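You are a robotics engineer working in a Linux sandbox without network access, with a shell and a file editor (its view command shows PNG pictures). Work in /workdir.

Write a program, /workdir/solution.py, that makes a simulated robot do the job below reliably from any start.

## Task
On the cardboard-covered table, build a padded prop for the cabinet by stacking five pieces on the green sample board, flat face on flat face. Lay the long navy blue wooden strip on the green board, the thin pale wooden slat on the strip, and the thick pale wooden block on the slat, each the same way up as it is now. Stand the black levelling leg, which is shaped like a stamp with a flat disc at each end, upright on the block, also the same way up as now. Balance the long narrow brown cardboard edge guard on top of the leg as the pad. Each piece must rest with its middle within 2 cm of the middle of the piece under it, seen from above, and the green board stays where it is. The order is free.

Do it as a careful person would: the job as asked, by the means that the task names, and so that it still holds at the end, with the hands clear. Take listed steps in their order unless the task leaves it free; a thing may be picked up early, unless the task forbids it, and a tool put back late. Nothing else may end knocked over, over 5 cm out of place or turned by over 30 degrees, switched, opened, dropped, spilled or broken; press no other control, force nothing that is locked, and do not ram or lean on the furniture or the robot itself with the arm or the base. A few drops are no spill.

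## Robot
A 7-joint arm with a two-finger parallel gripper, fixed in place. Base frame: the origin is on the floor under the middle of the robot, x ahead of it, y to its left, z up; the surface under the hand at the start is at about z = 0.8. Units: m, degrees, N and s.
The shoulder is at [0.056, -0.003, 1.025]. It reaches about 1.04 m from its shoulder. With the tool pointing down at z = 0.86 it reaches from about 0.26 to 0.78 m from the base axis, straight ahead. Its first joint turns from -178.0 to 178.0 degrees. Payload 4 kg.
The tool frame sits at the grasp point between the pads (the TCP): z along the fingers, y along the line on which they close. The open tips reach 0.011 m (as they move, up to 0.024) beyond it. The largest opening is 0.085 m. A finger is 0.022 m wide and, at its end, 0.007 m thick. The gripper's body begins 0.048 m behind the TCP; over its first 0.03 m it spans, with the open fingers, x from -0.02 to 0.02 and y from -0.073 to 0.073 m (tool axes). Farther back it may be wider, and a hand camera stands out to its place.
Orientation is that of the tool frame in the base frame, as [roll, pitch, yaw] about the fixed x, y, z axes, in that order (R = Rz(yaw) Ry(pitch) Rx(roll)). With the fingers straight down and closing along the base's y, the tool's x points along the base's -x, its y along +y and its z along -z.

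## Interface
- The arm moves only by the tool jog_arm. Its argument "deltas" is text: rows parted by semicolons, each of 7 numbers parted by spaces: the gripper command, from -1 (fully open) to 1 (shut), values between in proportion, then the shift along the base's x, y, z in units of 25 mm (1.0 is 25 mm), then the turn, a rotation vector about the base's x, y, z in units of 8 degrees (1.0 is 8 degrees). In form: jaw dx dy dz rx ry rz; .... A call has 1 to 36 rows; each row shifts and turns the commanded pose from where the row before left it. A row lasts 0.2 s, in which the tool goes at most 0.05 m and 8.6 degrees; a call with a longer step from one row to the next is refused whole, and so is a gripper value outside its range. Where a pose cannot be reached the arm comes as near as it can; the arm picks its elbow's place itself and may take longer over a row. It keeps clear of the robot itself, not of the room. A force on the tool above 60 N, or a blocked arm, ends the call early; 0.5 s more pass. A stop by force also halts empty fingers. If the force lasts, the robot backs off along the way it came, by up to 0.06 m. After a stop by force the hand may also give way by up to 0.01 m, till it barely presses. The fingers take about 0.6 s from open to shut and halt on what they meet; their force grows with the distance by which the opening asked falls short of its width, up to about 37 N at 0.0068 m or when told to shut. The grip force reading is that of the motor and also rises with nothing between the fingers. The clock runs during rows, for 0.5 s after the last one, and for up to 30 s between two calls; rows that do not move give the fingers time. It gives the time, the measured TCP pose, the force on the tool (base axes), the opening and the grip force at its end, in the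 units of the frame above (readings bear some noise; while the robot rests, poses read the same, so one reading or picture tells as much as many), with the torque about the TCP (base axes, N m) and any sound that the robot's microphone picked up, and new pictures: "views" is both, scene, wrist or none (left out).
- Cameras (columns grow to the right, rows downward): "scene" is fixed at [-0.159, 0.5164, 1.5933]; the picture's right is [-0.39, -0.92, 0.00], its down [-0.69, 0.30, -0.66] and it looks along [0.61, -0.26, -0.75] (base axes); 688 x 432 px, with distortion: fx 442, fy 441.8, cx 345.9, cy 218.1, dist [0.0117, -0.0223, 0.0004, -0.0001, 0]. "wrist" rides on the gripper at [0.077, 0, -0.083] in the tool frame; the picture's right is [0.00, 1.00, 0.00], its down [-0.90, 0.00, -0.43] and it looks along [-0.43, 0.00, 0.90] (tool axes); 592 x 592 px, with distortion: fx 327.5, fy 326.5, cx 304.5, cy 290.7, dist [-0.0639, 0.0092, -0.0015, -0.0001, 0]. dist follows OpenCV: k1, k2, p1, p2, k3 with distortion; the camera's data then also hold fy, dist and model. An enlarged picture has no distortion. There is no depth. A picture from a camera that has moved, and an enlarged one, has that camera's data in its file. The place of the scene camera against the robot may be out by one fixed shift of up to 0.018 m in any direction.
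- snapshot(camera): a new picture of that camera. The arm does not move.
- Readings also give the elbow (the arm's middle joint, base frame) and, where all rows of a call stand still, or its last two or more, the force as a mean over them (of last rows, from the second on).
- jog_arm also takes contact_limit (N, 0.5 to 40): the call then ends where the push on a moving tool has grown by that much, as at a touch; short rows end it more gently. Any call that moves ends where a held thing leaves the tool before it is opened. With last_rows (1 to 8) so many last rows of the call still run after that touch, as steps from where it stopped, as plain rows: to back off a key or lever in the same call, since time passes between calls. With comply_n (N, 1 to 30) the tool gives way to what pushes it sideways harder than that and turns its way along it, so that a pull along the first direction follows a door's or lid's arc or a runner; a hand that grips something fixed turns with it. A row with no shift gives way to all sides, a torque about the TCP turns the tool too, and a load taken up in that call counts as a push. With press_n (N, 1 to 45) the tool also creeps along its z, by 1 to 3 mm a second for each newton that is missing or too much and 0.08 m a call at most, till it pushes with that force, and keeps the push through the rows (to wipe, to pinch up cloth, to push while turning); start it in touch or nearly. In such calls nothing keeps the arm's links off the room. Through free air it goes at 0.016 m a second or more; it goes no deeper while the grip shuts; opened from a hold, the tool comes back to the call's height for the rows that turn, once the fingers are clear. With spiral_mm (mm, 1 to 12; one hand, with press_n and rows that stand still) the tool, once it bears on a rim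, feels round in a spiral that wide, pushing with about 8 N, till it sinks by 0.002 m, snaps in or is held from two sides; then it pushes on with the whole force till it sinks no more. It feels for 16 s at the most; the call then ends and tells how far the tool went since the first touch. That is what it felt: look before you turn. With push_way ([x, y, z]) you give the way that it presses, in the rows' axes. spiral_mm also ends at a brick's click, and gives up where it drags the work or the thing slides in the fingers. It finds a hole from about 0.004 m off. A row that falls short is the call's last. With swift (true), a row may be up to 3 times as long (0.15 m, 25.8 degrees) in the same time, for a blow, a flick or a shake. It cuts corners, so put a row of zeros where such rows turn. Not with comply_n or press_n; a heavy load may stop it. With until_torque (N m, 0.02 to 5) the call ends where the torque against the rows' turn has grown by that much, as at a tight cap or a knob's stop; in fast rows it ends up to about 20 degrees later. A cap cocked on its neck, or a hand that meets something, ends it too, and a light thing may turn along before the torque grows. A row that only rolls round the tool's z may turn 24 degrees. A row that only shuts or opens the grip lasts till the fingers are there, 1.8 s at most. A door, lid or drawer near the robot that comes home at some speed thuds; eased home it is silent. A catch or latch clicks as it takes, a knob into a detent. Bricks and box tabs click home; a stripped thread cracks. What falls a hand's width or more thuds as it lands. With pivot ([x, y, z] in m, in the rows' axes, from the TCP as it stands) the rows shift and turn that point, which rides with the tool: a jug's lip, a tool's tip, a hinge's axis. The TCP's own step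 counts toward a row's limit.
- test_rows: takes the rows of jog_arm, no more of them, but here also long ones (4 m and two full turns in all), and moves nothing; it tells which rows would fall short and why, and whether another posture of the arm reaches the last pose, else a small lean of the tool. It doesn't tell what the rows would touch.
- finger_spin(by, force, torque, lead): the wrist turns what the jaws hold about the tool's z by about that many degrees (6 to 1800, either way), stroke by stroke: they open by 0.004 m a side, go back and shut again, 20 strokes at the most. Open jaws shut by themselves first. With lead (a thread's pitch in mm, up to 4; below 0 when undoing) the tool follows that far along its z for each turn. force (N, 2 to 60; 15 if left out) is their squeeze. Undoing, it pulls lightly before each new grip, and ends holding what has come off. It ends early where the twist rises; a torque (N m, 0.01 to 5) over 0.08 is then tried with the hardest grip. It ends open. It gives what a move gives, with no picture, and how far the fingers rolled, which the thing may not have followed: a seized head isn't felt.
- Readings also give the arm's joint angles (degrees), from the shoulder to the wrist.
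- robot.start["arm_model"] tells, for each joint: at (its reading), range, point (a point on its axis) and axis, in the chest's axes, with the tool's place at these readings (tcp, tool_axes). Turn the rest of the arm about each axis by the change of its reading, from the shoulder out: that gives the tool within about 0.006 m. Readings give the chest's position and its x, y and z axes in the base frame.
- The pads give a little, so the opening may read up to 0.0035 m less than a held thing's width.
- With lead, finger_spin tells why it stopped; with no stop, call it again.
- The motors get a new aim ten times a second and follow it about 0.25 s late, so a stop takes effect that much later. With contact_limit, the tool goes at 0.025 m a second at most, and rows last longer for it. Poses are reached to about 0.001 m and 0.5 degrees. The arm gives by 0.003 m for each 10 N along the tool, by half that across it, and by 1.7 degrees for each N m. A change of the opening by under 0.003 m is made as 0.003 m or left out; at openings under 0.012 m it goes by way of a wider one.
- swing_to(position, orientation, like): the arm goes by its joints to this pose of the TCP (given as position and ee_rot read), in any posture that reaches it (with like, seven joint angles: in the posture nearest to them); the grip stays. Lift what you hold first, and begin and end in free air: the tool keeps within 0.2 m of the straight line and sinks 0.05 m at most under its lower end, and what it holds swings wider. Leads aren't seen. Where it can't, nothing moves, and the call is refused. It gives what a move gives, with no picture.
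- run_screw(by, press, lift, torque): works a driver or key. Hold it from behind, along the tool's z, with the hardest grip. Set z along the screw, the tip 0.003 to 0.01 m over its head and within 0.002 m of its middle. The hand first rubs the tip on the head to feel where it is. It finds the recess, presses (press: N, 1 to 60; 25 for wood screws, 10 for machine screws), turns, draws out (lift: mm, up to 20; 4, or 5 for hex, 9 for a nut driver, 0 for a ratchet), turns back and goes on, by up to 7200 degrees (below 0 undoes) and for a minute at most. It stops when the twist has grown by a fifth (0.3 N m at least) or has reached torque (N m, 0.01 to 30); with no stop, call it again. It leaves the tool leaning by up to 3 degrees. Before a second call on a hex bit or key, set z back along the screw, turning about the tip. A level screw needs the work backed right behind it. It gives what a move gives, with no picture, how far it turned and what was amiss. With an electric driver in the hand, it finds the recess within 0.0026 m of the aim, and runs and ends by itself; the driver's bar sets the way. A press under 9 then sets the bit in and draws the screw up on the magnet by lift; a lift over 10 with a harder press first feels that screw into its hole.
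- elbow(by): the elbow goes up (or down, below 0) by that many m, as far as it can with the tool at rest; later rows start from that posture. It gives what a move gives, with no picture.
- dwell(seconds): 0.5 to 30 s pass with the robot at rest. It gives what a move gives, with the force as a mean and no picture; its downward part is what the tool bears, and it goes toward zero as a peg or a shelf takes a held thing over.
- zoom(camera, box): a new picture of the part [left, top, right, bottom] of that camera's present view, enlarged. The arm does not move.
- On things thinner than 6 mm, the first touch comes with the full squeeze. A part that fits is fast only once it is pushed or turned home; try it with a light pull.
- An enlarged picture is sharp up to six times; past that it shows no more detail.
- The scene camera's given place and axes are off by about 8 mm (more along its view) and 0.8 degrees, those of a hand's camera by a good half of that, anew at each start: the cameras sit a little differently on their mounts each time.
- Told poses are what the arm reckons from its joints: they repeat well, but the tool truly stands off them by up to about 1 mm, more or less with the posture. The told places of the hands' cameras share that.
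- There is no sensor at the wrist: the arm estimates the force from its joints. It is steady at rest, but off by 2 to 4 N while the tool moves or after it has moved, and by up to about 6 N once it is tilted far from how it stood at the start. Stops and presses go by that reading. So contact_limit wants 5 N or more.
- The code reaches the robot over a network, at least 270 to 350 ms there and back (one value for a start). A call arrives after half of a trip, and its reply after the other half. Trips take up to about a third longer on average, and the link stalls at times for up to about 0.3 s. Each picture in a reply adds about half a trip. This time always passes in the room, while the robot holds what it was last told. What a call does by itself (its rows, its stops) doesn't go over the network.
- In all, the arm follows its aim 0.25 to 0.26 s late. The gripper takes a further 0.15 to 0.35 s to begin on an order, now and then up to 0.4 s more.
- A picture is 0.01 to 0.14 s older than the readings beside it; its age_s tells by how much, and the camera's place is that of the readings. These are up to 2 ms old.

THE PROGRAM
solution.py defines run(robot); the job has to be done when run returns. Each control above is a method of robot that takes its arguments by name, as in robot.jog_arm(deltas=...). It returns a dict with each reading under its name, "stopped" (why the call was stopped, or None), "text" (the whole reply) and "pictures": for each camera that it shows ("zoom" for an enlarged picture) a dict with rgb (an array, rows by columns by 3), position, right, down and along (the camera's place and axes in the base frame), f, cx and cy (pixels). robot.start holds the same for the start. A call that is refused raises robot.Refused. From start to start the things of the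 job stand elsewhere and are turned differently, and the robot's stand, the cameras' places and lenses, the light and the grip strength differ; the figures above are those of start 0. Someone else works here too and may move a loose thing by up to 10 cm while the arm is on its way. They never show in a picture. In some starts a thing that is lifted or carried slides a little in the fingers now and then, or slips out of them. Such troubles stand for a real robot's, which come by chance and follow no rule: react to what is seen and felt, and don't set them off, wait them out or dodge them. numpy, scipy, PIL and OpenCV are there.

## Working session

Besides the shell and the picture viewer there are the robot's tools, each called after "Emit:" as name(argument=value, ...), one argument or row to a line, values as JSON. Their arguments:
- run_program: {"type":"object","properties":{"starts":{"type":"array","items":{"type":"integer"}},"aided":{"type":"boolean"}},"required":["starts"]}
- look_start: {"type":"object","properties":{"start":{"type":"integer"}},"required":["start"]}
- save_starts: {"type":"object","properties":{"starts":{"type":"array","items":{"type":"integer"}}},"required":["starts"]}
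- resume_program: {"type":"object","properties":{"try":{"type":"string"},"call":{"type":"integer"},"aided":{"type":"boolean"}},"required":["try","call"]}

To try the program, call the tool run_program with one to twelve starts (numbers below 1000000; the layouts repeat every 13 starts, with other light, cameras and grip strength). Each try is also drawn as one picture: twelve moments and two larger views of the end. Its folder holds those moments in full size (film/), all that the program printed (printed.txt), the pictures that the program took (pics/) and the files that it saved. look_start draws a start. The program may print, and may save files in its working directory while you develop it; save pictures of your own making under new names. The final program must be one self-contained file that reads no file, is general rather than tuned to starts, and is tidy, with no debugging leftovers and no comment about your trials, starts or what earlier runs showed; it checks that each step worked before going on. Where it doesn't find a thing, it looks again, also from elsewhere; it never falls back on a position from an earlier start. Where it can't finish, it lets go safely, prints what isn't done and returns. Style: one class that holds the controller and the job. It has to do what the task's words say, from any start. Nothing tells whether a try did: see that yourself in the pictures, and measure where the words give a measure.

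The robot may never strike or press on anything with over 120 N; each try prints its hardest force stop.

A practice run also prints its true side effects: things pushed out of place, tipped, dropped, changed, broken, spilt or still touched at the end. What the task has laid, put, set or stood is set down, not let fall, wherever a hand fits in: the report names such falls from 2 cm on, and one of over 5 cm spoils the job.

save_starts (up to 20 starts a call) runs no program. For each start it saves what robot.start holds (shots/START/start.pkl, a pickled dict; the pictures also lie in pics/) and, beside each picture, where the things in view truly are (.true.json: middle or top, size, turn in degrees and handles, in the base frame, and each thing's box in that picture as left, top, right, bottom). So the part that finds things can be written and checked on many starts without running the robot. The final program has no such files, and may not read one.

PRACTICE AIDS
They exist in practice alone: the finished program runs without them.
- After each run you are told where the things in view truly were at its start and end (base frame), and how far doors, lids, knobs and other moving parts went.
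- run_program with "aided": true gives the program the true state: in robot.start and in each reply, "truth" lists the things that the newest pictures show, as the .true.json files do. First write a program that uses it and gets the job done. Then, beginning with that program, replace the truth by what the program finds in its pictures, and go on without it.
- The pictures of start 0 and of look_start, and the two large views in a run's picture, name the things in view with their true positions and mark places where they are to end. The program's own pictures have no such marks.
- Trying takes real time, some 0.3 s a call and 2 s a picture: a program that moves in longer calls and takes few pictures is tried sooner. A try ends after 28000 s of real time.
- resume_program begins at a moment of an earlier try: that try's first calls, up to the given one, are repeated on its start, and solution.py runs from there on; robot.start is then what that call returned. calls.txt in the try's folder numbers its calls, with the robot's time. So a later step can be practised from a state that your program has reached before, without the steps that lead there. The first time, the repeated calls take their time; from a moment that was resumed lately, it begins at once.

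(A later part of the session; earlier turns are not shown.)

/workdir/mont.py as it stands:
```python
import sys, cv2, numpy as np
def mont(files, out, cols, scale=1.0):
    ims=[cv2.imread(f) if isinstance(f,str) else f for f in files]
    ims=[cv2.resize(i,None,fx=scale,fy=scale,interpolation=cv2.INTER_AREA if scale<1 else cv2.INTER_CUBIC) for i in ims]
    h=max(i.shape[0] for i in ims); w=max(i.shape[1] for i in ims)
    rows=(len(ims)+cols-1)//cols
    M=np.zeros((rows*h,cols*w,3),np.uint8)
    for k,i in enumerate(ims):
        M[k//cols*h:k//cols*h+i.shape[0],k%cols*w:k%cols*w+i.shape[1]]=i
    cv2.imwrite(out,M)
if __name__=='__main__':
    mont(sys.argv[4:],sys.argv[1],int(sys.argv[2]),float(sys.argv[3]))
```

View /workdir/runs/003_start0/film.png

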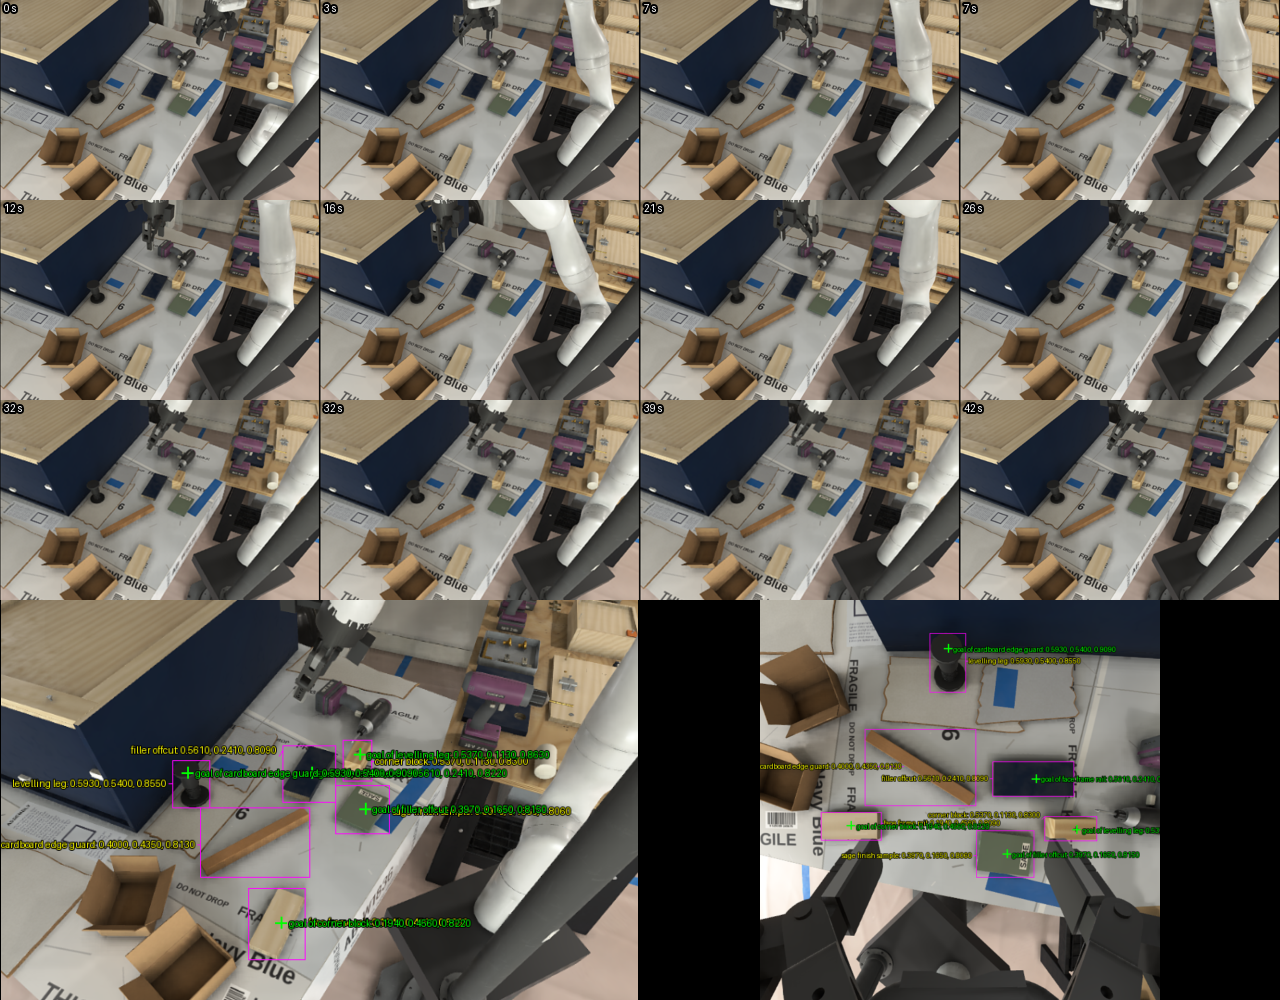

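```bash
cd /workdir; cat > solution.py <<'E'
import numpy as np, pickle, json
from scipy.spatial.transform import Rotation as Rot
np.set_printoptions(precision=4,suppress=True,linewidth=200)
def Rz(a): return Rot.from_euler('z',a,degrees=True).as_matrix()
def Ry(a): return Rot.from_euler('y',a,degrees=True).as_matrix()
DOWN=np.diag([1.,-1,-1])
def TR(yaw,tilt): return Rz(yaw)@Ry(-tilt)@DOWN
def wrap(a,m=360): return (a+m/2)%m-m/2
def az(p): return np.degrees(np.arctan2(p[1],p[0]-0.06))
NAMES={'board':'sage finish sample','strip':'filler offcut','slat':'face frame rail','block':'corner block','leg':'levelling leg','guard':'cardboard edge guard'}
SIZE={'board':(0.12,0.09,0.012),'strip':(0.18,0.076,0.019),'slat':(0.13,0.06,0.019),'block':(0.09,0.044,0.06),'leg':(0.06,0.06,0.102),'guard':(0.27,0.028,0.026)}
def tip(w): return 0.011+np.sqrt(0.0571**2-(w/2-0.005)**2)-0.043
class C:
    def __init__(s,robot):
        s.r=robot; s.jaw=-1; s.log=[]; s.T={}; s.n=0; s.note(robot.start,'start')
        s.sync(); s.yaw=s.last['ee_rot'][2]; s.yaw=s.last['joint angles'][6]+az(s.p)+wrap(s.yaw-az(s.p)-s.last['joint angles'][6]); s.tilt=0
    def note(s,r,tag):
        s.last=r
        for t in r.get('truth',[]): s.T[t['name']]=t
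        s.log.append({k:v for k,v in r.items() if k!='pictures'}|{'tag':tag,'n':s.n}); s.n+=1
        if 'position' in r: print(s.n-1,tag,r['time'],r['position'],r['ee_rot'],'J',r['joint angles'],'F',r['ft_force'],'T',r['wrist_torque'],r['grip_width'],r['grasp_force'],r['stopped'],[l for l in r['text'].split('\n') if any(w in l for w in('reach','sound','hear','left'))])
    def sync(s):
        s.p=np.array(s.last['position']); s.R=Rot.from_euler('xyz',s.last['ee_rot'],degrees=True).as_matrix()
    def move(s,p,yaw=None,tilt=None,tag='',step=0.03,**k):
        yaw=s.yaw if yaw is None else yaw; tilt=s.tilt if tilt is None else tilt
        p=np.array(p,float)
        n=int(max(1,np.ceil(np.linalg.norm(p-s.p)/step),np.ceil(np.hypot(yaw-s.yaw,tilt-s.tilt)/7.5)))
        rows=[]; pp,RR=s.p,s.R
        for t in np.arange(1,n+1)/n:
            q=s.p+t*(p-s.p); R=TR(s.yaw+t*(yaw-s.yaw),s.tilt+t*(tilt-s.tilt))
            rows.append(' '.join(f'{v:.4f}' for v in [s.jaw,*((q-pp)/0.025),*(Rot.from_matrix(R@RR.T).as_rotvec(degrees=True)/8)])); pp,RR=q,R
        if 'contact_limit' not in k: rows.append(f'{s.jaw} 0 0 0 0 0 0')
        while len(rows)>36:
            s.note(s.r.jog_arm(deltas=';'.join(rows[:30])),tag); rows=rows[30:]
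        s.note(s.r.jog_arm(deltas=';'.join(rows),**k),tag)
        s.p,s.R,s.yaw,s.tilt=pp,RR,yaw,tilt
        print('      err',np.array(s.last['position'])-p)
        if s.last['stopped'] or 'out of reach' in s.last['text']: s.sync()
    def grip(s,w,tag,**k):
        s.jaw=float(np.clip(1-w/0.0425,-1,1)); s.note(s.r.jog_arm(deltas=f'{s.jaw} 0 0 0 0 0 0;{s.jaw} 0 0 0 0 0 0',**k),tag)
    def get(s,n):
        t=s.T[NAMES[n]]; yaw=t['yaw']+(90 if n in('board','slat') else 0)
        return np.array(t['centre']),yaw
    def show(s,n):
        t=s.T[NAMES[n]]; print('      truth',n,t['centre'],t['yaw'],t['tilt'],t['foot_top_z'])
    def transfer(s,n,dest):
        for k in range(3):
            c,yaw=s.get(n); L,W,H=SIZE[n]; a=az(c); r=np.hypot(*c[:2])
            if n=='leg': gy,tilt=a,32
            else:
                gy=a+wrap(yaw-a,180); tilt=0
                if n=='slat': gy=a-90+wrap(yaw-a+90,180)
                if r>0.72: tilt=15
            top=c[2]+H/2
            gz=top-0.004+0.003 if n=='leg' else max(top-0.028,c[2]-H/2+0.003+0.011*np.sin(np.radians(tilt)))+tip(W)
            g=np.array([c[0],c[1],gz]); ax=TR(gy,tilt)[:,2]
            s.move([*s.p[:2],max(s.p[2],1.08)],tag='up')
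            s.grip(min(0.085,W+0.03),'pre')
            h=g-0.1*ax
            s.move([*h[:2],1.08],gy,tilt,tag='over '+n,views='wrist')
            s.move(h,tag='hover '+n,views='wrist'); s.show(n)
            if np.linalg.norm(s.get(n)[0]-c)>0.003: print('MOVED'); continue
            s.move(g-0.04*ax,tag='near '+n,views='wrist'); s.show(n)
            if np.linalg.norm(s.get(n)[0]-c)>0.003: print('MOVED'); continue
            s.move(g,tag='at '+n,contact_limit=8,step=0.005)
            s.grip(W-0.003 if n=='guard' else 0,'grip '+n,views='wrist'); s.show(n)
            s.move(g+[0,0,0.03],tag='lift '+n,views='wrist',step=0.015); s.show(n)
            d,dyaw,dz=dest()
            zc=max(dz,0.88)+0.03+(gz-(top-H))
            s.move([*g[:2],zc],tag='lift2 '+n)
            py=az(d) if n=='leg' else az(d)+wrap(dyaw-az(d),180)
            mid=(g+d)/2
            s.move([*mid[:2],zc],(py+gy)/2,tag='carry '+n,views='both'); s.show(n)
            d,dyaw,dz=dest()
            s.move([*d[:2],zc],py,tag='carry2 '+n,views='both'); s.show(n)
            if s.last['grip_width']<W-0.01 or s.get(n)[0][2]<zc-0.1:
                print('LOST'); s.grip(0.085,'open'); s.move([0.4,0.3,1.2],45,25,tag='look',views='both'); s.show(n); continue
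            d,dyaw,dz=dest(); c,_=s.get(n)
            t=s.p+[*(d-c)[:2],dz-(c[2]-H/2)]
            s.move(t+[0,0,0.006],tag='low '+n,step=0.015,views='wrist'); s.show(n)
            s.move(t-[0,0,0.006],tag='touch '+n,step=0.001,contact_limit=6); print('      expected',t)
            s.grip(min(0.085,W+0.03),'release '+n,views='wrist'); s.show(n)
            s.move(s.p-0.1*TR(s.yaw,s.tilt)[:,2],tag='away '+n,views='both'); s.show(n)
            return
def run(robot):
    c=C(robot)
    try:
        ctr=np.mean([c.get(n)[0] for n in NAMES],0); a=az(ctr)
        c.move([*c.p[:2],1.18],tag='up')
        for da,r,z,dy,tilt in [(0,0.42,1.18,150,-5),(20,0.46,1.18,90,10),(25,0.5,1.2,0,22),(0,0.5,1.22,0,25),(-25,0.5,1.2,0,22),(-20,0.46,1.18,-90,10)]:
            A=np.radians(a+da)
            c.move([0.06+r*np.cos(A),r*np.sin(A),z],a+da+dy,tilt,tag='survey',views='wrist')
        order=list(NAMES)
        s,b=c.get('strip')[0],c.get('block')[0]
        d=Rz(45)@(b-s)
        if abs(d[0])<0.075 and abs(d[1])<0.1:
            spot=(c.get('slat')[0]+c.get('board')[0])/2+np.array([-0.0,0.02,0])
            c.transfer('block',lambda:(spot,45,0.8))
        for lo,hi in zip(order,order[1:]):
            def dest():
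                p,y=c.get(lo)
                return p,(45 if lo=='leg' else y),p[2]+SIZE[lo][2]/2
            c.transfer(hi,dest)
        d=c.get('board')[0]
        c.move([*c.p[:2],1.2],tag='up')
        c.move([d[0]+0.1,d[1]+0.1,1.2],45,10,tag='final',views='both')
    finally:
        json.dump(c.log,open('log.json','w'))
E
```

```text
(no output)
```

Emit:
run_program(
  starts=[0],
  aided=true,
)

```text
start 0: the program ran to its end; ended at 210 s after 93 calls; force stops 0; side effects: none; picture: runs/004_start0/film.png
truly, at the start (base frame, m): filler offcut middle [0.561, 0.241, 0.809], turned -45.0 degrees; sage finish sample middle [0.397, 0.165, 0.806], turned 38.0 degrees; face frame rail middle [0.194, 0.456, 0.809], turned 45.0 degrees; corner block middle [0.537, 0.113, 0.83], turned -45.0 degrees; levelling leg middle [0.593, 0.54, 0.855], turned -126.0 degrees; cardboard edge guard middle [0.4, 0.435, 0.813], turned -77.0 degrees; compact drill direction switch middle [0.492, -0.252, 0.951], slid to 0.0 (shut 0.0, open 0.008); compact drill middle [0.462, -0.287, 0.93], turned -135.0 degrees
truly, at the end (base frame, m): filler offcut middle [0.398, 0.165, 0.821], turned -52.0 degrees; sage finish sample middle [0.397, 0.165, 0.806], turned 38.0 degrees; face frame rail middle [0.398, 0.164, 0.84], turned 39.0 degrees; corner block middle [0.398, 0.164, 0.88], turned -51.0 degrees; levelling leg middle [0.398, 0.164, 0.961], turned -145.0 degrees; cardboard edge guard middle [0.398, 0.164, 1.025], turned -135.0 degrees
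truly, parts that move: compact drill direction switch slides from 0 (shut) to 8 (open) mm: 0 at the start, 0 to 0 on the way, 0 at the end; impact driver trigger slides from 0 (shut) to 8 (open) mm: -0 at the start, -0 to -0 on the way, -0 at the end; impact driver direction switch slides from 0 (shut) to 8 (open) mm: 0 at the start, 0 to 0 on the way, 0 at the end; compact drill trigger slides from 0 (shut) to 8 (open) mm: -0 at the start, -0 to -0 on the way, -0 at the end; near hanging rail screw slides from 0 (shut) to 8 (open) mm: 0 at the start, 0 to 0 on the way, 0 at the end
, -35.6, 72.6, 29.6, 65.6, 24.5] F [0.1, 0.7, -0.2] T [-0.17, 0.15, -0.08] 0.0276 10.3 None []
      err [-0.0003 -0.0006  0.0014]
      truth guard [0.362, 0.49, 0.843] -77.0 0 [0.83, 0.856]
85 lift2 guard 191.6 [0.3625, 0.489, 1.0706] [179.9, -0.1, 102.8] J [44.1, 42.7, -39.0, 46.0, 25.5, 97.3, 31.5] F [-0.5, 0.1, -1.2] T [-0.09, 0.07, 0.0] 0.0276 10.5 None []
      err [-0.0005 -0.001   0.0012]
86 carry guard 193.9 [0.3805, 0.3256, 1.0705] [180.0, 0.0, 73.9] J [22.5, 24.0, -35.8, 76.2, 13.8, 84.1, 16.5] F [-0.1, 1.3, -1.3] T [-0.2, 0.11, -0.01] 0.0276 10.5 None []
      err [ 0.     -0.0009  0.0011]
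      truth guard [0.38, 0.326, 1.055] -106.0 0 [1.042, 1.068]
87 carry2 guard 196.5 [0.3972, 0.1611, 1.0699] [180.0, -0.3, 44.9] J [3.1, 10.4, -26.8, 91.8, 4.7, 78.7, 14.5] F [-0.8, 1.4, -0.2] T [-0.3, -0.03, 0.03] 0.0276 10.0 None []
      err [-0.0008 -0.0019  0.0005]
      truth guard [0.398, 0.162, 1.054] -135.0 0 [1.041, 1.068]
88 low guard 198.3 [0.3971, 0.1626, 1.0473] [180.0, -0.2, 44.9] J [3.5, 11.3, -26.7, 95.0, 5.2, 74.7, 13.8] F [1.2, 0.6, 0.7] T [-0.07, 0.33, -0.03] 0.0276 9.8 None []
      err [-0.0009 -0.0014  0.0009]
      truth guard [0.398, 0.163, 1.032] -135.0 0 [1.019, 1.045]
89 touch guard 202.0 [0.3978, 0.1629, 1.0404] [180.0, -0.2, 44.9] J [3.7, 11.7, -26.7, 95.8, 5.4, 73.5, 13.6] F [1.1, 1.8, 1.4] T [-0.32, 0.23, -0.02] 0.0276 9.9 stopped in row 12: the force on the tool changed by as much as was asked; the commanded pose now lies on the row's line, as far along as the tool got []
      err [-0.0002 -0.0011  0.006 ]
      expected [0.398  0.164  1.0404]
90 release guard 203.8 [0.3978, 0.1629, 1.0404] [180.0, -0.2, 44.9] J [3.6, 11.7, -26.7, 95.9, 5.4, 73.5, 13.6] F [1.3, 1.8, 0.4] T [-0.3, 0.23, -0.02] 0.058 0.1 None []
      truth guard [0.398, 0.164, 1.025] -135.0 0 [1.012, 1.038]
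91 away guard 205.9 [0.3973, 0.1625, 1.14] [-179.9, 0.2, 45.0] J [4.1, 9.9, -26.5, 79.4, 4.3, 91.9, 14.8] F [0.4, 1.9, -0.9] T [-0.34, 0.11, 0.06] 0.058 0.0 None []
      err [-0.0005 -0.0004 -0.0004]
      truth guard [0.398, 0.164, 1.025] -135.0 0 [1.012, 1.038]
92 up 207.9 [0.3976, 0.163, 1.1997] [-179.8, 0.2, 45.0] J [5.6, 11.1, -26.4, 67.0, 4.9, 103.2, 14.4] F [-0.6, -0.1, -1.5] T [0.03, -0.05, -0.09] 0.058 0.1 None []
      err [-0.0002  0.0001 -0.0003]
93 final 209.9 [0.4968, 0.2648, 1.1997] [180.0, -9.8, 45.1] J [15.9, 24.2, -26.7, 50.5, 9.7, 97.6, 7.6] F [1.5, 0.5, -1.5] T [-0.15, 0.3, -0.17] 0.058 0.1 None []
      err [-0.0002 -0.0002 -0.0003]
```

```bash
cd /workdir; cut -c1-260 runs/004_start0/printed.txt | grep -v '^      err' | sed 's/ T \[[^]]*\]//; s/ J \[[^]]*\]//' | head -120
```

```text
0 start 0.0 [0.3624, 0.1034, 1.1761] [180.0, 0.1, -180.0] F [0.0, 0.0, 0.0] 0.0853 0.0 None []
1 up 1.2 [0.3625, 0.1032, 1.1807] [180.0, 0.2, -180.0] F [-0.1, -0.5, -1.0] 0.0853 0.1 None []
2 survey 3.5 [0.3819, 0.2707, 1.1796] [180.0, 5.0, -169.8] F [-0.3, -0.3, -2.2] 0.0853 0.1 None []
3 survey 6.0 [0.2899, 0.3986, 1.1798] [179.9, -9.8, 150.0] F [1.2, -1.2, 0.3] 0.0853 0.0 None []
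4 survey 9.7 [0.2705, 0.4532, 1.2006] [-179.9, -22.1, 65.2] F [-1.4, 0.1, -0.8] 0.0853 0.1 None []
5 survey 12.6 [0.4426, 0.3216, 1.2199] [179.8, -24.9, 40.1] F [-0.8, 1.8, -0.7] 0.0853 0.0 None []
6 survey 15.4 [0.5426, 0.1293, 1.2006] [-180.0, -22.0, 14.9] F [-0.5, 0.0, -1.0] 0.0853 0.0 None []
7 survey 19.1 [0.4928, 0.1574, 1.1803] [180.0, -9.8, -69.9] F [0.5, -2.1, -0.1] 0.0853 0.0 None []
8 up 20.6 [0.4927, 0.1574, 1.1804] [-180.0, -9.8, -69.8] F [0.6, -2.0, 0.0] 0.0853 0.1 None []
9 pre 21.9 [0.4927, 0.1574, 1.1803] [-180.0, -9.8, -69.8] F [0.6, -2.0, 0.0] 0.0853 0.0 None []
10 over strip 24.0 [0.5611, 0.2406, 1.0797] [-179.9, 0.0, -44.9] F [-1.4, -0.6, -0.1] 0.0853 0.1 None []
11 hover strip 26.5 [0.5613, 0.2403, 0.9167] [-179.9, 0.0, -44.9] F [0.6, 0.8, 0.5] 0.0853 0.2 None []
      truth strip [0.561, 0.241, 0.809] -45.0 0 [0.8, 0.819]
12 near strip 28.2 [0.5609, 0.241, 0.8567] [-179.9, 0.0, -44.8] F [0.7, -0.7, 0.7] 0.0853 0.0 None []
      truth strip [0.561, 0.241, 0.809] -45.0 0 [0.8, 0.819]
13 at strip 31.1 [0.561, 0.241, 0.8171] [180.0, 0.0, -44.8] F [2.2, 0.3, 0.3] 0.0853 0.0 None []
14 grip strip 33.3 [0.5612, 0.2412, 0.8178] [-179.9, -0.1, -44.8] F [1.4, 0.0, 2.6] 0.076 36.8 None []
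      truth strip [0.561, 0.241, 0.81] -45.0 0 [0.8, 0.819]
15 lift strip 35.2 [0.5606, 0.2404, 0.847] [-179.9, 0.0, -44.8] F [0.1, -0.5, -3.5] 0.076 35.9 None []
      truth strip [0.56, 0.24, 0.839] -45.0 0 [0.829, 0.849]
16 lift2 strip 37.1 [0.561, 0.241, 0.928] [-179.9, 0.0, -44.8] F [-0.1, -0.5, -2.7] 0.076 36.4 None []
17 carry strip 39.0 [0.4794, 0.2022, 0.928] [179.9, 0.0, -48.5] F [-0.3, 1.4, -0.3] 0.076 36.2 None []
      truth strip [0.479, 0.202, 0.92] -48.0 0 [0.91, 0.93]
18 carry2 strip 41.4 [0.3968, 0.1648, 0.9271] [-179.9, 0.1, -52.0] F [0.2, -1.4, -1.5] 0.076 36.6 None []
      truth strip [0.396, 0.165, 0.919] -52.0 0 [0.909, 0.929]
19 low strip 44.2 [0.398, 0.1647, 0.8359] [-179.9, 0.1, -52.0] F [-0.6, -0.4, -0.2] 0.076 36.5 None []
      truth strip [0.397, 0.165, 0.828] -52.0 0 [0.818, 0.838]
20 touch strip 47.5 [0.3983, 0.1645, 0.8299] [-179.9, -0.1, -52.0] F [0.3, 0.5, 0.2] 0.076 36.7 stopped in row 11: the force on the tool changed by as much as was asked; the commanded pose no
      expected [0.398  0.165  0.8301]
21 release strip 49.2 [0.3984, 0.1645, 0.8299] [-179.9, -0.1, -52.0] F [0.2, 0.3, 0.5] 0.0853 0.1 None []
      truth strip [0.398, 0.164, 0.821] -52.0 0 [0.812, 0.831]
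22 away strip 51.3 [0.3977, 0.1651, 0.9296] [179.9, 0.3, -52.0] F [0.4, -0.4, 0.5] 0.0853 0.0 None []
      truth strip [0.398, 0.164, 0.821] -52.0 0 [0.812, 0.831]
23 up 53.9 [0.3978, 0.1649, 1.0798] [179.9, 0.3, -52.0] F [-0.3, 0.3, -0.7] 0.0853 0.0 None []
24 pre 55.2 [0.3978, 0.1649, 1.0793] [179.8, 0.3, -52.0] F [-0.3, 0.2, -0.7] 0.0853 0.1 None []
25 over slat 58.7 [0.194, 0.4564, 1.0792] [-180.0, 0.3, -45.1] F [-0.5, -1.3, 0.5] 0.0853 0.1 None []
26 hover slat 61.2 [0.1942, 0.4562, 0.921] [-180.0, 0.3, -45.1] F [-1.2, 2.1, 0.2] 0.0853 0.2 None []
      truth slat [0.194, 0.456, 0.809] 45.0 90 [0.8, 0.819]
27 near slat 62.9 [0.1941, 0.4559, 0.8612] [-180.0, 0.3, -45.1] F [-0.6, 0.7, 0.4] 0.0853 0.0 None []
      truth slat [0.194, 0.456, 0.809] 45.0 90 [0.8, 0.819]
28 at slat 65.8 [0.194, 0.4563, 0.8215] [-180.0, 0.3, -45.1] F [-0.7, 1.0, 0.9] 0.0853 0.1 None []
29 grip slat 68.0 [0.1941, 0.4564, 0.8217] [180.0, 0.4, -45.1] F [-1.1, 1.4, 0.5] 0.0601 36.4 None []
      truth slat [0.194, 0.456, 0.81] 45.0 90 [0.8, 0.819]
30 lift slat 69.8 [0.1938, 0.4561, 0.8518] [180.0, 0.4, -45.1] F [-1.0, -0.4, -0.2] 0.0601 36.3 None []
      truth slat [0.194, 0.455, 0.84] 45.0 90 [0.83, 0.849]
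31 lift2 slat 71.7 [0.194, 0.4564, 0.9329] [180.0, 0.4, -45.1] F [-0.7, -0.1, -2.3] 0.0601 36.5 None []
32 carry slat 74.0 [0.2958, 0.3103, 0.932] [179.9, 0.2, -48.3] F [-0.9, 0.9, -1.0] 0.0601 36.3 None []
      truth slat [0.295, 0.31, 0.92] 42.0 90 [0.91, 0.93]
33 carry2 slat 76.6 [0.3979, 0.1643, 0.9322] [-180.0, 0.0, -51.8] F [-0.1, 1.8, 1.0] 0.0601 37.0 None []
      truth slat [0.398, 0.164, 0.92] 38.0 90 [0.91, 0.93]
34 low slat 79.1 [0.3979, 0.1649, 0.8574] [-179.9, 0.0, -51.8] F [1.3, 0.9, -0.6] 0.0601 36.8 None []
      truth slat [0.397, 0.164, 0.845] 38.0 90 [0.836, 0.855]
35 touch slat 82.1 [0.3981, 0.1647, 0.8525] [-180.0, 0.3, -51.7] F [1.8, 0.8, 1.0] 0.0601 36.5 stopped in row 10: the force on the tool changed by as much as was asked; the commanded pose no
      expected [0.398  0.164  0.8523]
36 release slat 83.8 [0.3981, 0.1647, 0.8525] [-180.0, 0.3, -51.7] F [1.9, 0.9, 0.7] 0.0853 0.1 None []
      truth slat [0.398, 0.164, 0.84] 39.0 90 [0.831, 0.85]
37 away slat 85.9 [0.3979, 0.1648, 0.9532] [180.0, -0.1, -52.2] F [-0.9, 0.7, -1.1] 0.0853 0.0 None []
      truth slat [0.398, 0.164, 0.84] 39.0 90 [0.831, 0.85]
38 up 88.4 [0.3977, 0.1651, 1.0804] [180.0, -0.1, -52.2] F [0.8, 0.6, -0.4] 0.0853 0.2 None []
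39 pre 90.1 [0.3976, 0.1651, 1.0801] [179.9, -0.1, -52.2] F [0.8, 0.6, -0.3] 0.0741 0.0 None []
40 over block 92.2 [0.5373, 0.113, 1.0798] [179.7, 0.1, -45.4] F [-1.9, 0.4, 0.7] 0.0741 0.0 None []
41 hover block 94.4 [0.537, 0.113, 0.9545] [179.7, 0.0, -45.4] F [-1.0, -1.0, 1.3] 0.0741 0.1 None []
      truth block [0.537, 0.113, 0.83] -45.0 0 [0.8, 0.86]
42 near block 96.1 [0.5369, 0.1132, 0.895] [179.8, 0.0, -45.4] F [-0.3, 2.2, -0.5] 0.0741 0.1 None []
      truth block [0.537, 0.113, 0.83] -45.0 0 [0.8, 0.86]
43 at block 99.0 [0.5372, 0.1131, 0.8544] [179.7, 0.1, -45.4] F [-0.8, 0.3, 1.3] 0.0741 0.1 None []
44 grip block 101.3 [0.5374, 0.1131, 0.855] [179.8, 0.0, -45.4] F [-0.5, 0.1, 1.7] 0.044 36.2 None []
      truth block [0.537, 0.113, 0.83] -45.0 0 [0.8, 0.86]
45 lift block 103.2 [0.5369, 0.1133, 0.8853] [179.8, 0.0, -45.4] F [-0.4, -0.4, -0.8] 0.044 36.5 None []
      truth block [0.537, 0.113, 0.86] -45.0 0 [0.83, 0.89]
46 lift2 block 105.1 [0.537, 0.1137, 0.9652] [179.9, -0.1, -45.4] F [0.4, 0.7, -1.0] 0.044 36.7 None []
47 carry block 106.8 [0.4673, 0.1387, 0.9653] [179.9, -0.1, -48.0] F [1.5, -0.2, -1.9] 0.044 36.8 None []
      truth block [0.467, 0.138, 0.94] -48.0 0 [0.91, 0.97]
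48 carry2 block 108.9 [0.3981, 0.1643, 0.9651] [179.9, 0.1, -51.3] F [0.2, 0.7, -2.9] 0.044 36.6 None []
      truth block [0.398, 0.164, 0.94] -51.0 0 [0.91, 0.97]
49 low block 111.1 [0.398, 0.1644, 0.9108] [179.9, 0.0, -51.2] F [-0.5, 2.7, -2.0] 0.044 36.9 None []
      truth block [0.398, 0.164, 0.886] -51.0 0 [0.856, 0.916]
50 touch block 114.3 [0.3981, 0.1646, 0.905] [179.9, 0.0, -51.2] F [-0.3, 2.6, 0.8] 0.044 36.5 stopped in row 10: the force on the tool changed by as much as was asked; the commanded pose n
      expected [0.398 0.164 0.904]
51 release block 116.1 [0.398, 0.1646, 0.905] [179.9, 0.0, -51.2] F [-0.4, 2.6, 0.4] 0.0741 0.1 None []
      truth block [0.398, 0.164, 0.88] -51.0 0 [0.85, 0.91]
52 away block 118.2 [0.3978, 0.164, 1.0048] [179.9, 0.0, -51.2] F [0.2, 1.8, -1.3] 0.0741 0.1 None []
      truth block [0.398, 0.164, 0.88] -51.0 0 [0.85, 0.91]
53 up 120.2 [0.3974, 0.1646, 1.0799] [179.9, 0.0, -51.2] F [-1.6, 0.8, -0.6] 0.0741 0.1 None []
54 pre 121.9 [0.3974, 0.1646, 1.0796] [179.9, 0.0, -50.7] F [-1.3, 0.8, -0.5] 0.0853 0.1 None []
55 over leg 125.7 [0.556, 0.5016, 1.0797] [-180.0, -32.3, 45.3] F [-2.4, -1.4, 0.5] 0.0853 0.1 None []
56 hover leg 127.8 [0.5554, 0.5014, 0.989] [180.0, -32.3, 45.2] F [-0.6, -0.6, -0.5] 0.0853 0.0 None []
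      truth leg [0.593, 0.54, 0.855] -126.0 0 [0.804, 0.906]
57 near leg 129.7 [0.5782, 0.5239, 0.9385] [180.0, -32.3, 45.2] F [-1.2, -0.3, -0.2] 0.0853 0.0 None []
      truth leg [0.593, 0.54, 0.855] -126.0 0 [0.804, 0.906]
58 at leg 132.4 [0.5935, 0.5393, 0.9041] [180.0, -32.3, 45.2] F [-1.3, 0.3, 0.3] 0.0853 0.1 None []
59 grip leg 134.8 [0.5934, 0.5395, 0.9049] [180.0, -32.3, 45.2] F [-1.3, 0.2, 0.4] 0.0589 36.5 None []
      truth leg [0.594, 0.539, 0.855] -126.0 0 [0.804, 0.906]
60 lift leg 136.7 [0.5933, 0.5396, 0.9352] [-179.9, -32.3, 45.2] F [-0.2, 0.1, -0.5] 0.0589 36.7 None []
      truth leg [0.594, 0.54, 0.885] -126.0 0 [0.834, 0.936]
61 lift2 leg 138.8 [0.5934, 0.5394, 1.0412] [-179.9, -32.2, 45.3] F [-1.3, 0.0, -0.2] 0.0589 36.5 None []
62 carry leg 141.4 [0.4953, 0.3512, 1.0404] [-179.9, -31.8, 35.7] F [-0.9, 0.5, 0.2] 0.0589 36.3 None []
      truth leg [0.495, 0.351, 0.991] -136.0 1 [0.939, 1.042]
63 carry2 leg 144.5 [0.3979, 0.1642, 1.041] [179.9, -32.0, 26.0] F [-1.5, 1.9, -2.0] 0.0589 36.8 None []
      truth leg [0.398, 0.164, 0.991] -145.0 0 [0.94, 1.042]
64 low leg 146.3 [0.3978, 0.1633, 1.0167] [179.9, -32.0, 26.0] F [-0.2, -0.6, -0.3] 0.0589 36.4 None []
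      truth leg [0.398, 0.163, 0.967] -145.0 0 [0.916, 1.018]
65 touch leg 149.6 [0.3981, 0.1636, 1.0107] [179.8, -32.0, 26.0] F [-2.1, -0.4, 1.4] 0.0589 36.5 stopped in row 11: the force on the tool changed by as much as was asked; the commanded pos
      expected [0.398 0.164 1.011]
66 release leg 151.4 [0.3982, 0.1636, 1.0107] [179.8, -32.0, 26.0] F [-1.8, -0.2, 0.6] 0.0853 0.2 None []
      truth leg [0.398, 0.163, 0.961] -145.0 0 [0.91, 1.012]
67 away leg 153.4 [0.3499, 0.1405, 1.0957] [-179.8, -32.4, 25.8] F [-0.7, -0.3, -0.1] 0.0853 0.1 None []
      truth leg [0.398, 0.163, 0.961] -145.0 0 [0.91, 1.012]
68 up 155.1 [0.35, 0.1405, 1.0955] [-179.8, -32.3, 25.7] F [-0.7, -0.2, -0.1] 0.0853 0.1 None []
69 pre 156.8 [0.35, 0.1405, 1.0955] [-179.8, -32.3, 25.7] F [-0.7, -0.3, -0.1] 0.0583 0.1 None []
70 over guard 160.3 [0.4, 0.4342, 1.0793] [180.0, 0.0, 102.8] F [0.1, 0.0, 0.6] 0.0583 0.1 None []
71 hover guard 162.8 [0.3996, 0.4343, 0.9276] [180.0, -0.1, 102.7] F [-0.8, 1.4, -0.3] 0.0583 0.1 None []
      truth guard [0.4, 0.435, 0.813] -77.0 0 [0.8, 0.826]
72 near guard 164.5 [0.3992, 0.434, 0.8671] [180.0, -0.1, 102.8] F [2.1, 0.9, -0.2] 0.0583 0.2 None []
      truth guard [0.364, 0.487, 0.813] -77.0 0 [0.8, 0.826]
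MOVED
73 up 167.3 [0.3995, 0.4346, 1.081] [179.9, -0.1, 102.8] F [0.6, 0.5, -2.6] 0.0583 0.0 None []
74 pre 168.6 [0.3999, 0.4347, 1.0803] [179.9, -0.1, 102.7] F [0.6, 0.4, -2.6] 0.0583 0.1 None []
75 over guard 170.3 [0.3636, 0.486, 1.0799] [179.9, 0.0, 102.7] F [0.9, -0.3, -1.3] 0.0583 0.0 None []
76 hover guard 172.8 [0.3636, 0.4858, 0.9276] [180.0, -0.1, 102.7] F [0.3, 1.2, 0.2] 0.0583 0.1 None []
```

View /workdir/runs/004_start0/film.png

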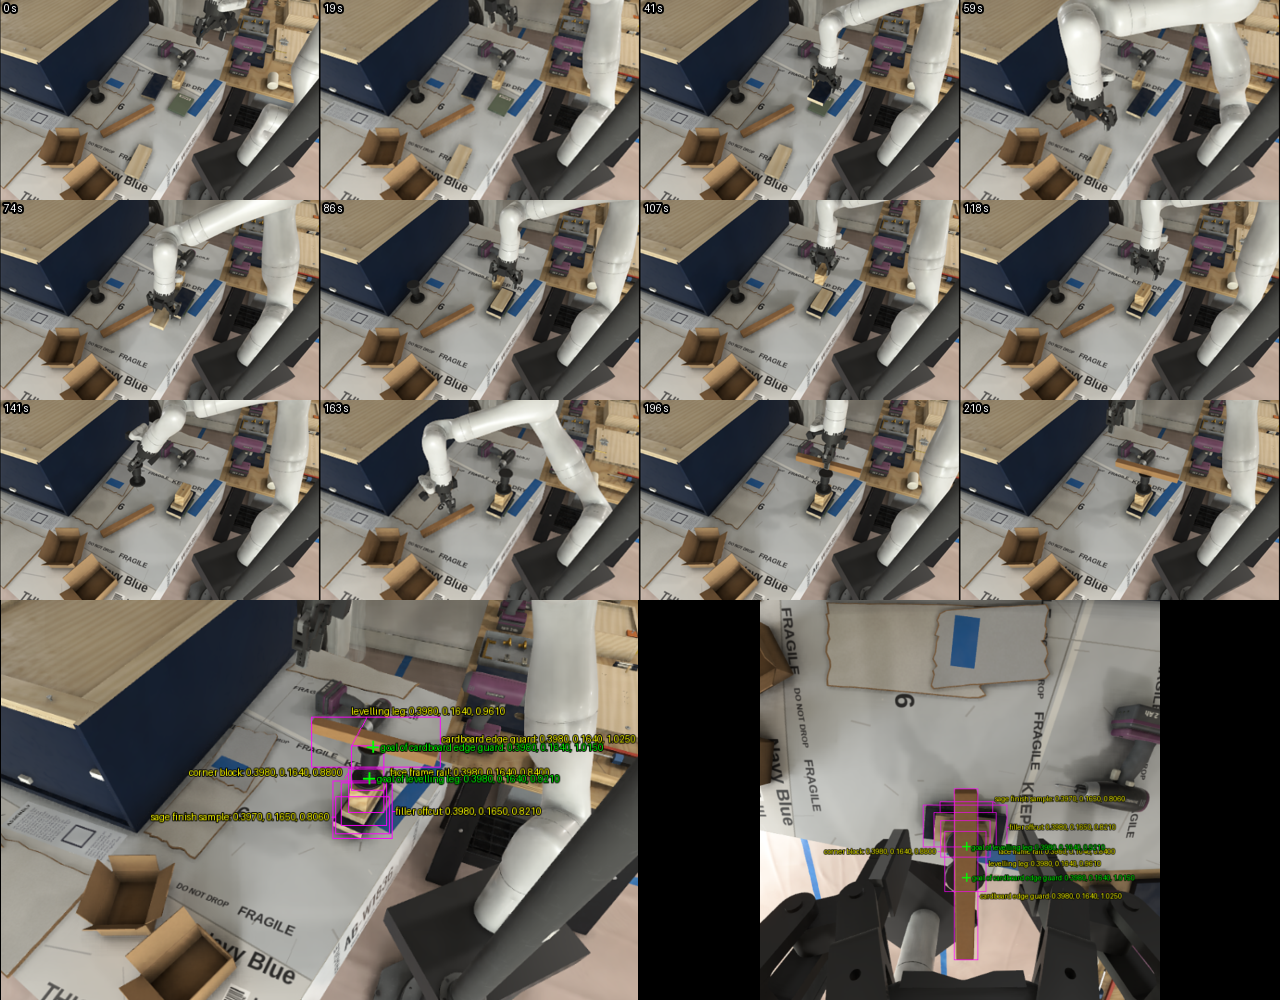

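```bash
cd /workdir; P=runs/004_start0/pics; python3 mont.py v/a.png 3 0.85 $P/00{2,3,4,5,6,7}_wrist.png;  python3 mont.py v/b.png 4 0.68 $P/0{11,12,14,18,26,27,29,33,41,42,44,48,56,57,59,63,71,72,83,87}_wrist.png; ls $P | grep png | tr '\n' ' '
```

```text
000_scene.png 000_wrist.png 002_wrist.png 003_wrist.png 005_wrist.png 006_wrist.png 008_wrist.png 009_wrist.png 013_wrist.png 014_wrist.png 016_wrist.png 018_wrist.png 020_wrist.png 022_scene.png 022_wrist.png 023_scene.png 023_wrist.png 024_wrist.png 027_wrist.png 028_scene.png 028_wrist.png 031_wrist.png 033_wrist.png 034_wrist.png 037_wrist.png 038_wrist.png 041_scene.png 041_wrist.png 042_scene.png 042_wrist.png 043_wrist.png 046_wrist.png 047_scene.png 047_wrist.png 050_wrist.png 052_wrist.png 053_wrist.png 056_wrist.png 057_wrist.png 060_scene.png 060_wrist.png 061_scene.png 061_wrist.png 062_wrist.png 064_wrist.png 066_scene.png 066_wrist.png 069_wrist.png 071_wrist.png 072_wrist.png 075_wrist.png 076_wrist.png 078_scene.png 078_wrist.png 079_scene.png 079_wrist.png 080_wrist.png 082_wrist.png 083_scene.png 083_wrist.png 086_wrist.png 087_wrist.png 089_wrist.png 092_wrist.png 093_wrist.png 097_wrist.png 098_wrist.png 099_wrist.png 102_wrist.png 103_wrist.png 105_scene.png 105_wrist.png 106_scene.png 106_wrist.png 107_wrist.png 109_wrist.png 110_scene.png 110_wrist.png 112_scene.png 112_wrist.png [ WARN:0@0.034] global loadsave.cpp:275 findDecoder imread_('runs/004_start0/pics/004_wrist.png'): can't open/read file: check file path/integrity
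[ WARN:0@0.057] global loadsave.cpp:275 findDecoder imread_('runs/004_start0/pics/007_wrist.png'): can't open/read file: check file path/integrity
Traceback (most recent call last):
  File "/workdir/mont.py", line 12, in <module>
    mont(sys.argv[4:],sys.argv[1],int(sys.argv[2]),float(sys.argv[3]))
    ~~~~^^^^^^^^^^^^^^^^^^^^^^^^^^^^^^^^^^^^^^^^^^^^^^^^^^^^^^^^^^^^^^
  File "/workdir/mont.py", line 4, in mont
    ims=[cv2.resize(i,None,fx=scale,fy=scale,interpolation=cv2.INTER_AREA if scale<1 else cv2.INTER_CUBIC) for i in ims]
         ~~~~~~~~~~^^^^^^^^^^^^^^^^^^^^^^^^^^^^^^^^^^^^^^^^^^^^^^^^^^^^^^^^^^^^^^^^^^^^^^^^^^^^^^^^^^^^^^^
cv2.error: OpenCV(4.12.0) /io/opencv/modules/imgproc/src/resize.cpp:4208: error: (-215:Assertion failed) !ssize.empty() in function 'resize'

[ WARN:0@0.006] global loadsave.cpp:275 findDecoder imread_('runs/004_start0/pics/011_wrist.png'): can't open/read file: check file path/integrity
[ WARN:0@0.006] global loadsave.cpp:275 findDecoder imread_('runs/004_start0/pics/012_wrist.png'): can't open/read file: check file path/integrity
[ WARN:0@0.026] global loadsave.cpp:275 findDecoder imread_('runs/004_start0/pics/026_wrist.png'): can't open/read file: check file path/integrity
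[ WARN:0@0.036] global loadsave.cpp:275 findDecoder imread_('runs/004_start0/pics/029_wrist.png'): can't open/read file: check file path/integrity
[ WARN:0@0.066] global loadsave.cpp:275 findDecoder imread_('runs/004_start0/pics/044_wrist.png'): can't open/read file: check file path/integrity
[ WARN:0@0.066] global loadsave.cpp:275 findDecoder imread_('runs/004_start0/pics/048_wrist.png'): can't open/read file: check file path/integrity
[ WARN:0@0.087] global loadsave.cpp:275 findDecoder imread_('runs/004_start0/pics/059_wrist.png'): can't open/read file: check file path/integrity
[ WARN:0@0.087] global loadsave.cpp:275 findDecoder imread_('runs/004_start0/pics/063_wrist.png'): can't open/read file: check file path/integrity
Traceback (most recent call last):
  File "/workdir/mont.py", line 12, in <module>
    mont(sys.argv[4:],sys.argv[1],int(sys.argv[2]),float(sys.argv[3]))
    ~~~~^^^^^^^^^^^^^^^^^^^^^^^^^^^^^^^^^^^^^^^^^^^^^^^^^^^^^^^^^^^^^^
  File "/workdir/mont.py", line 4, in mont
    ims=[cv2.resize(i,None,fx=scale,fy=scale,interpolation=cv2.INTER_AREA if scale<1 else cv2.INTER_CUBIC) for i in ims]
         ~~~~~~~~~~^^^^^^^^^^^^^^^^^^^^^^^^^^^^^^^^^^^^^^^^^^^^^^^^^^^^^^^^^^^^^^^^^^^^^^^^^^^^^^^^^^^^^^^
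cv2.error: OpenCV(4.12.0) /io/opencv/modules/imgproc/src/resize.cpp:4208: error: (-215:Assertion failed) !ssize.empty() in function 'resize'
```

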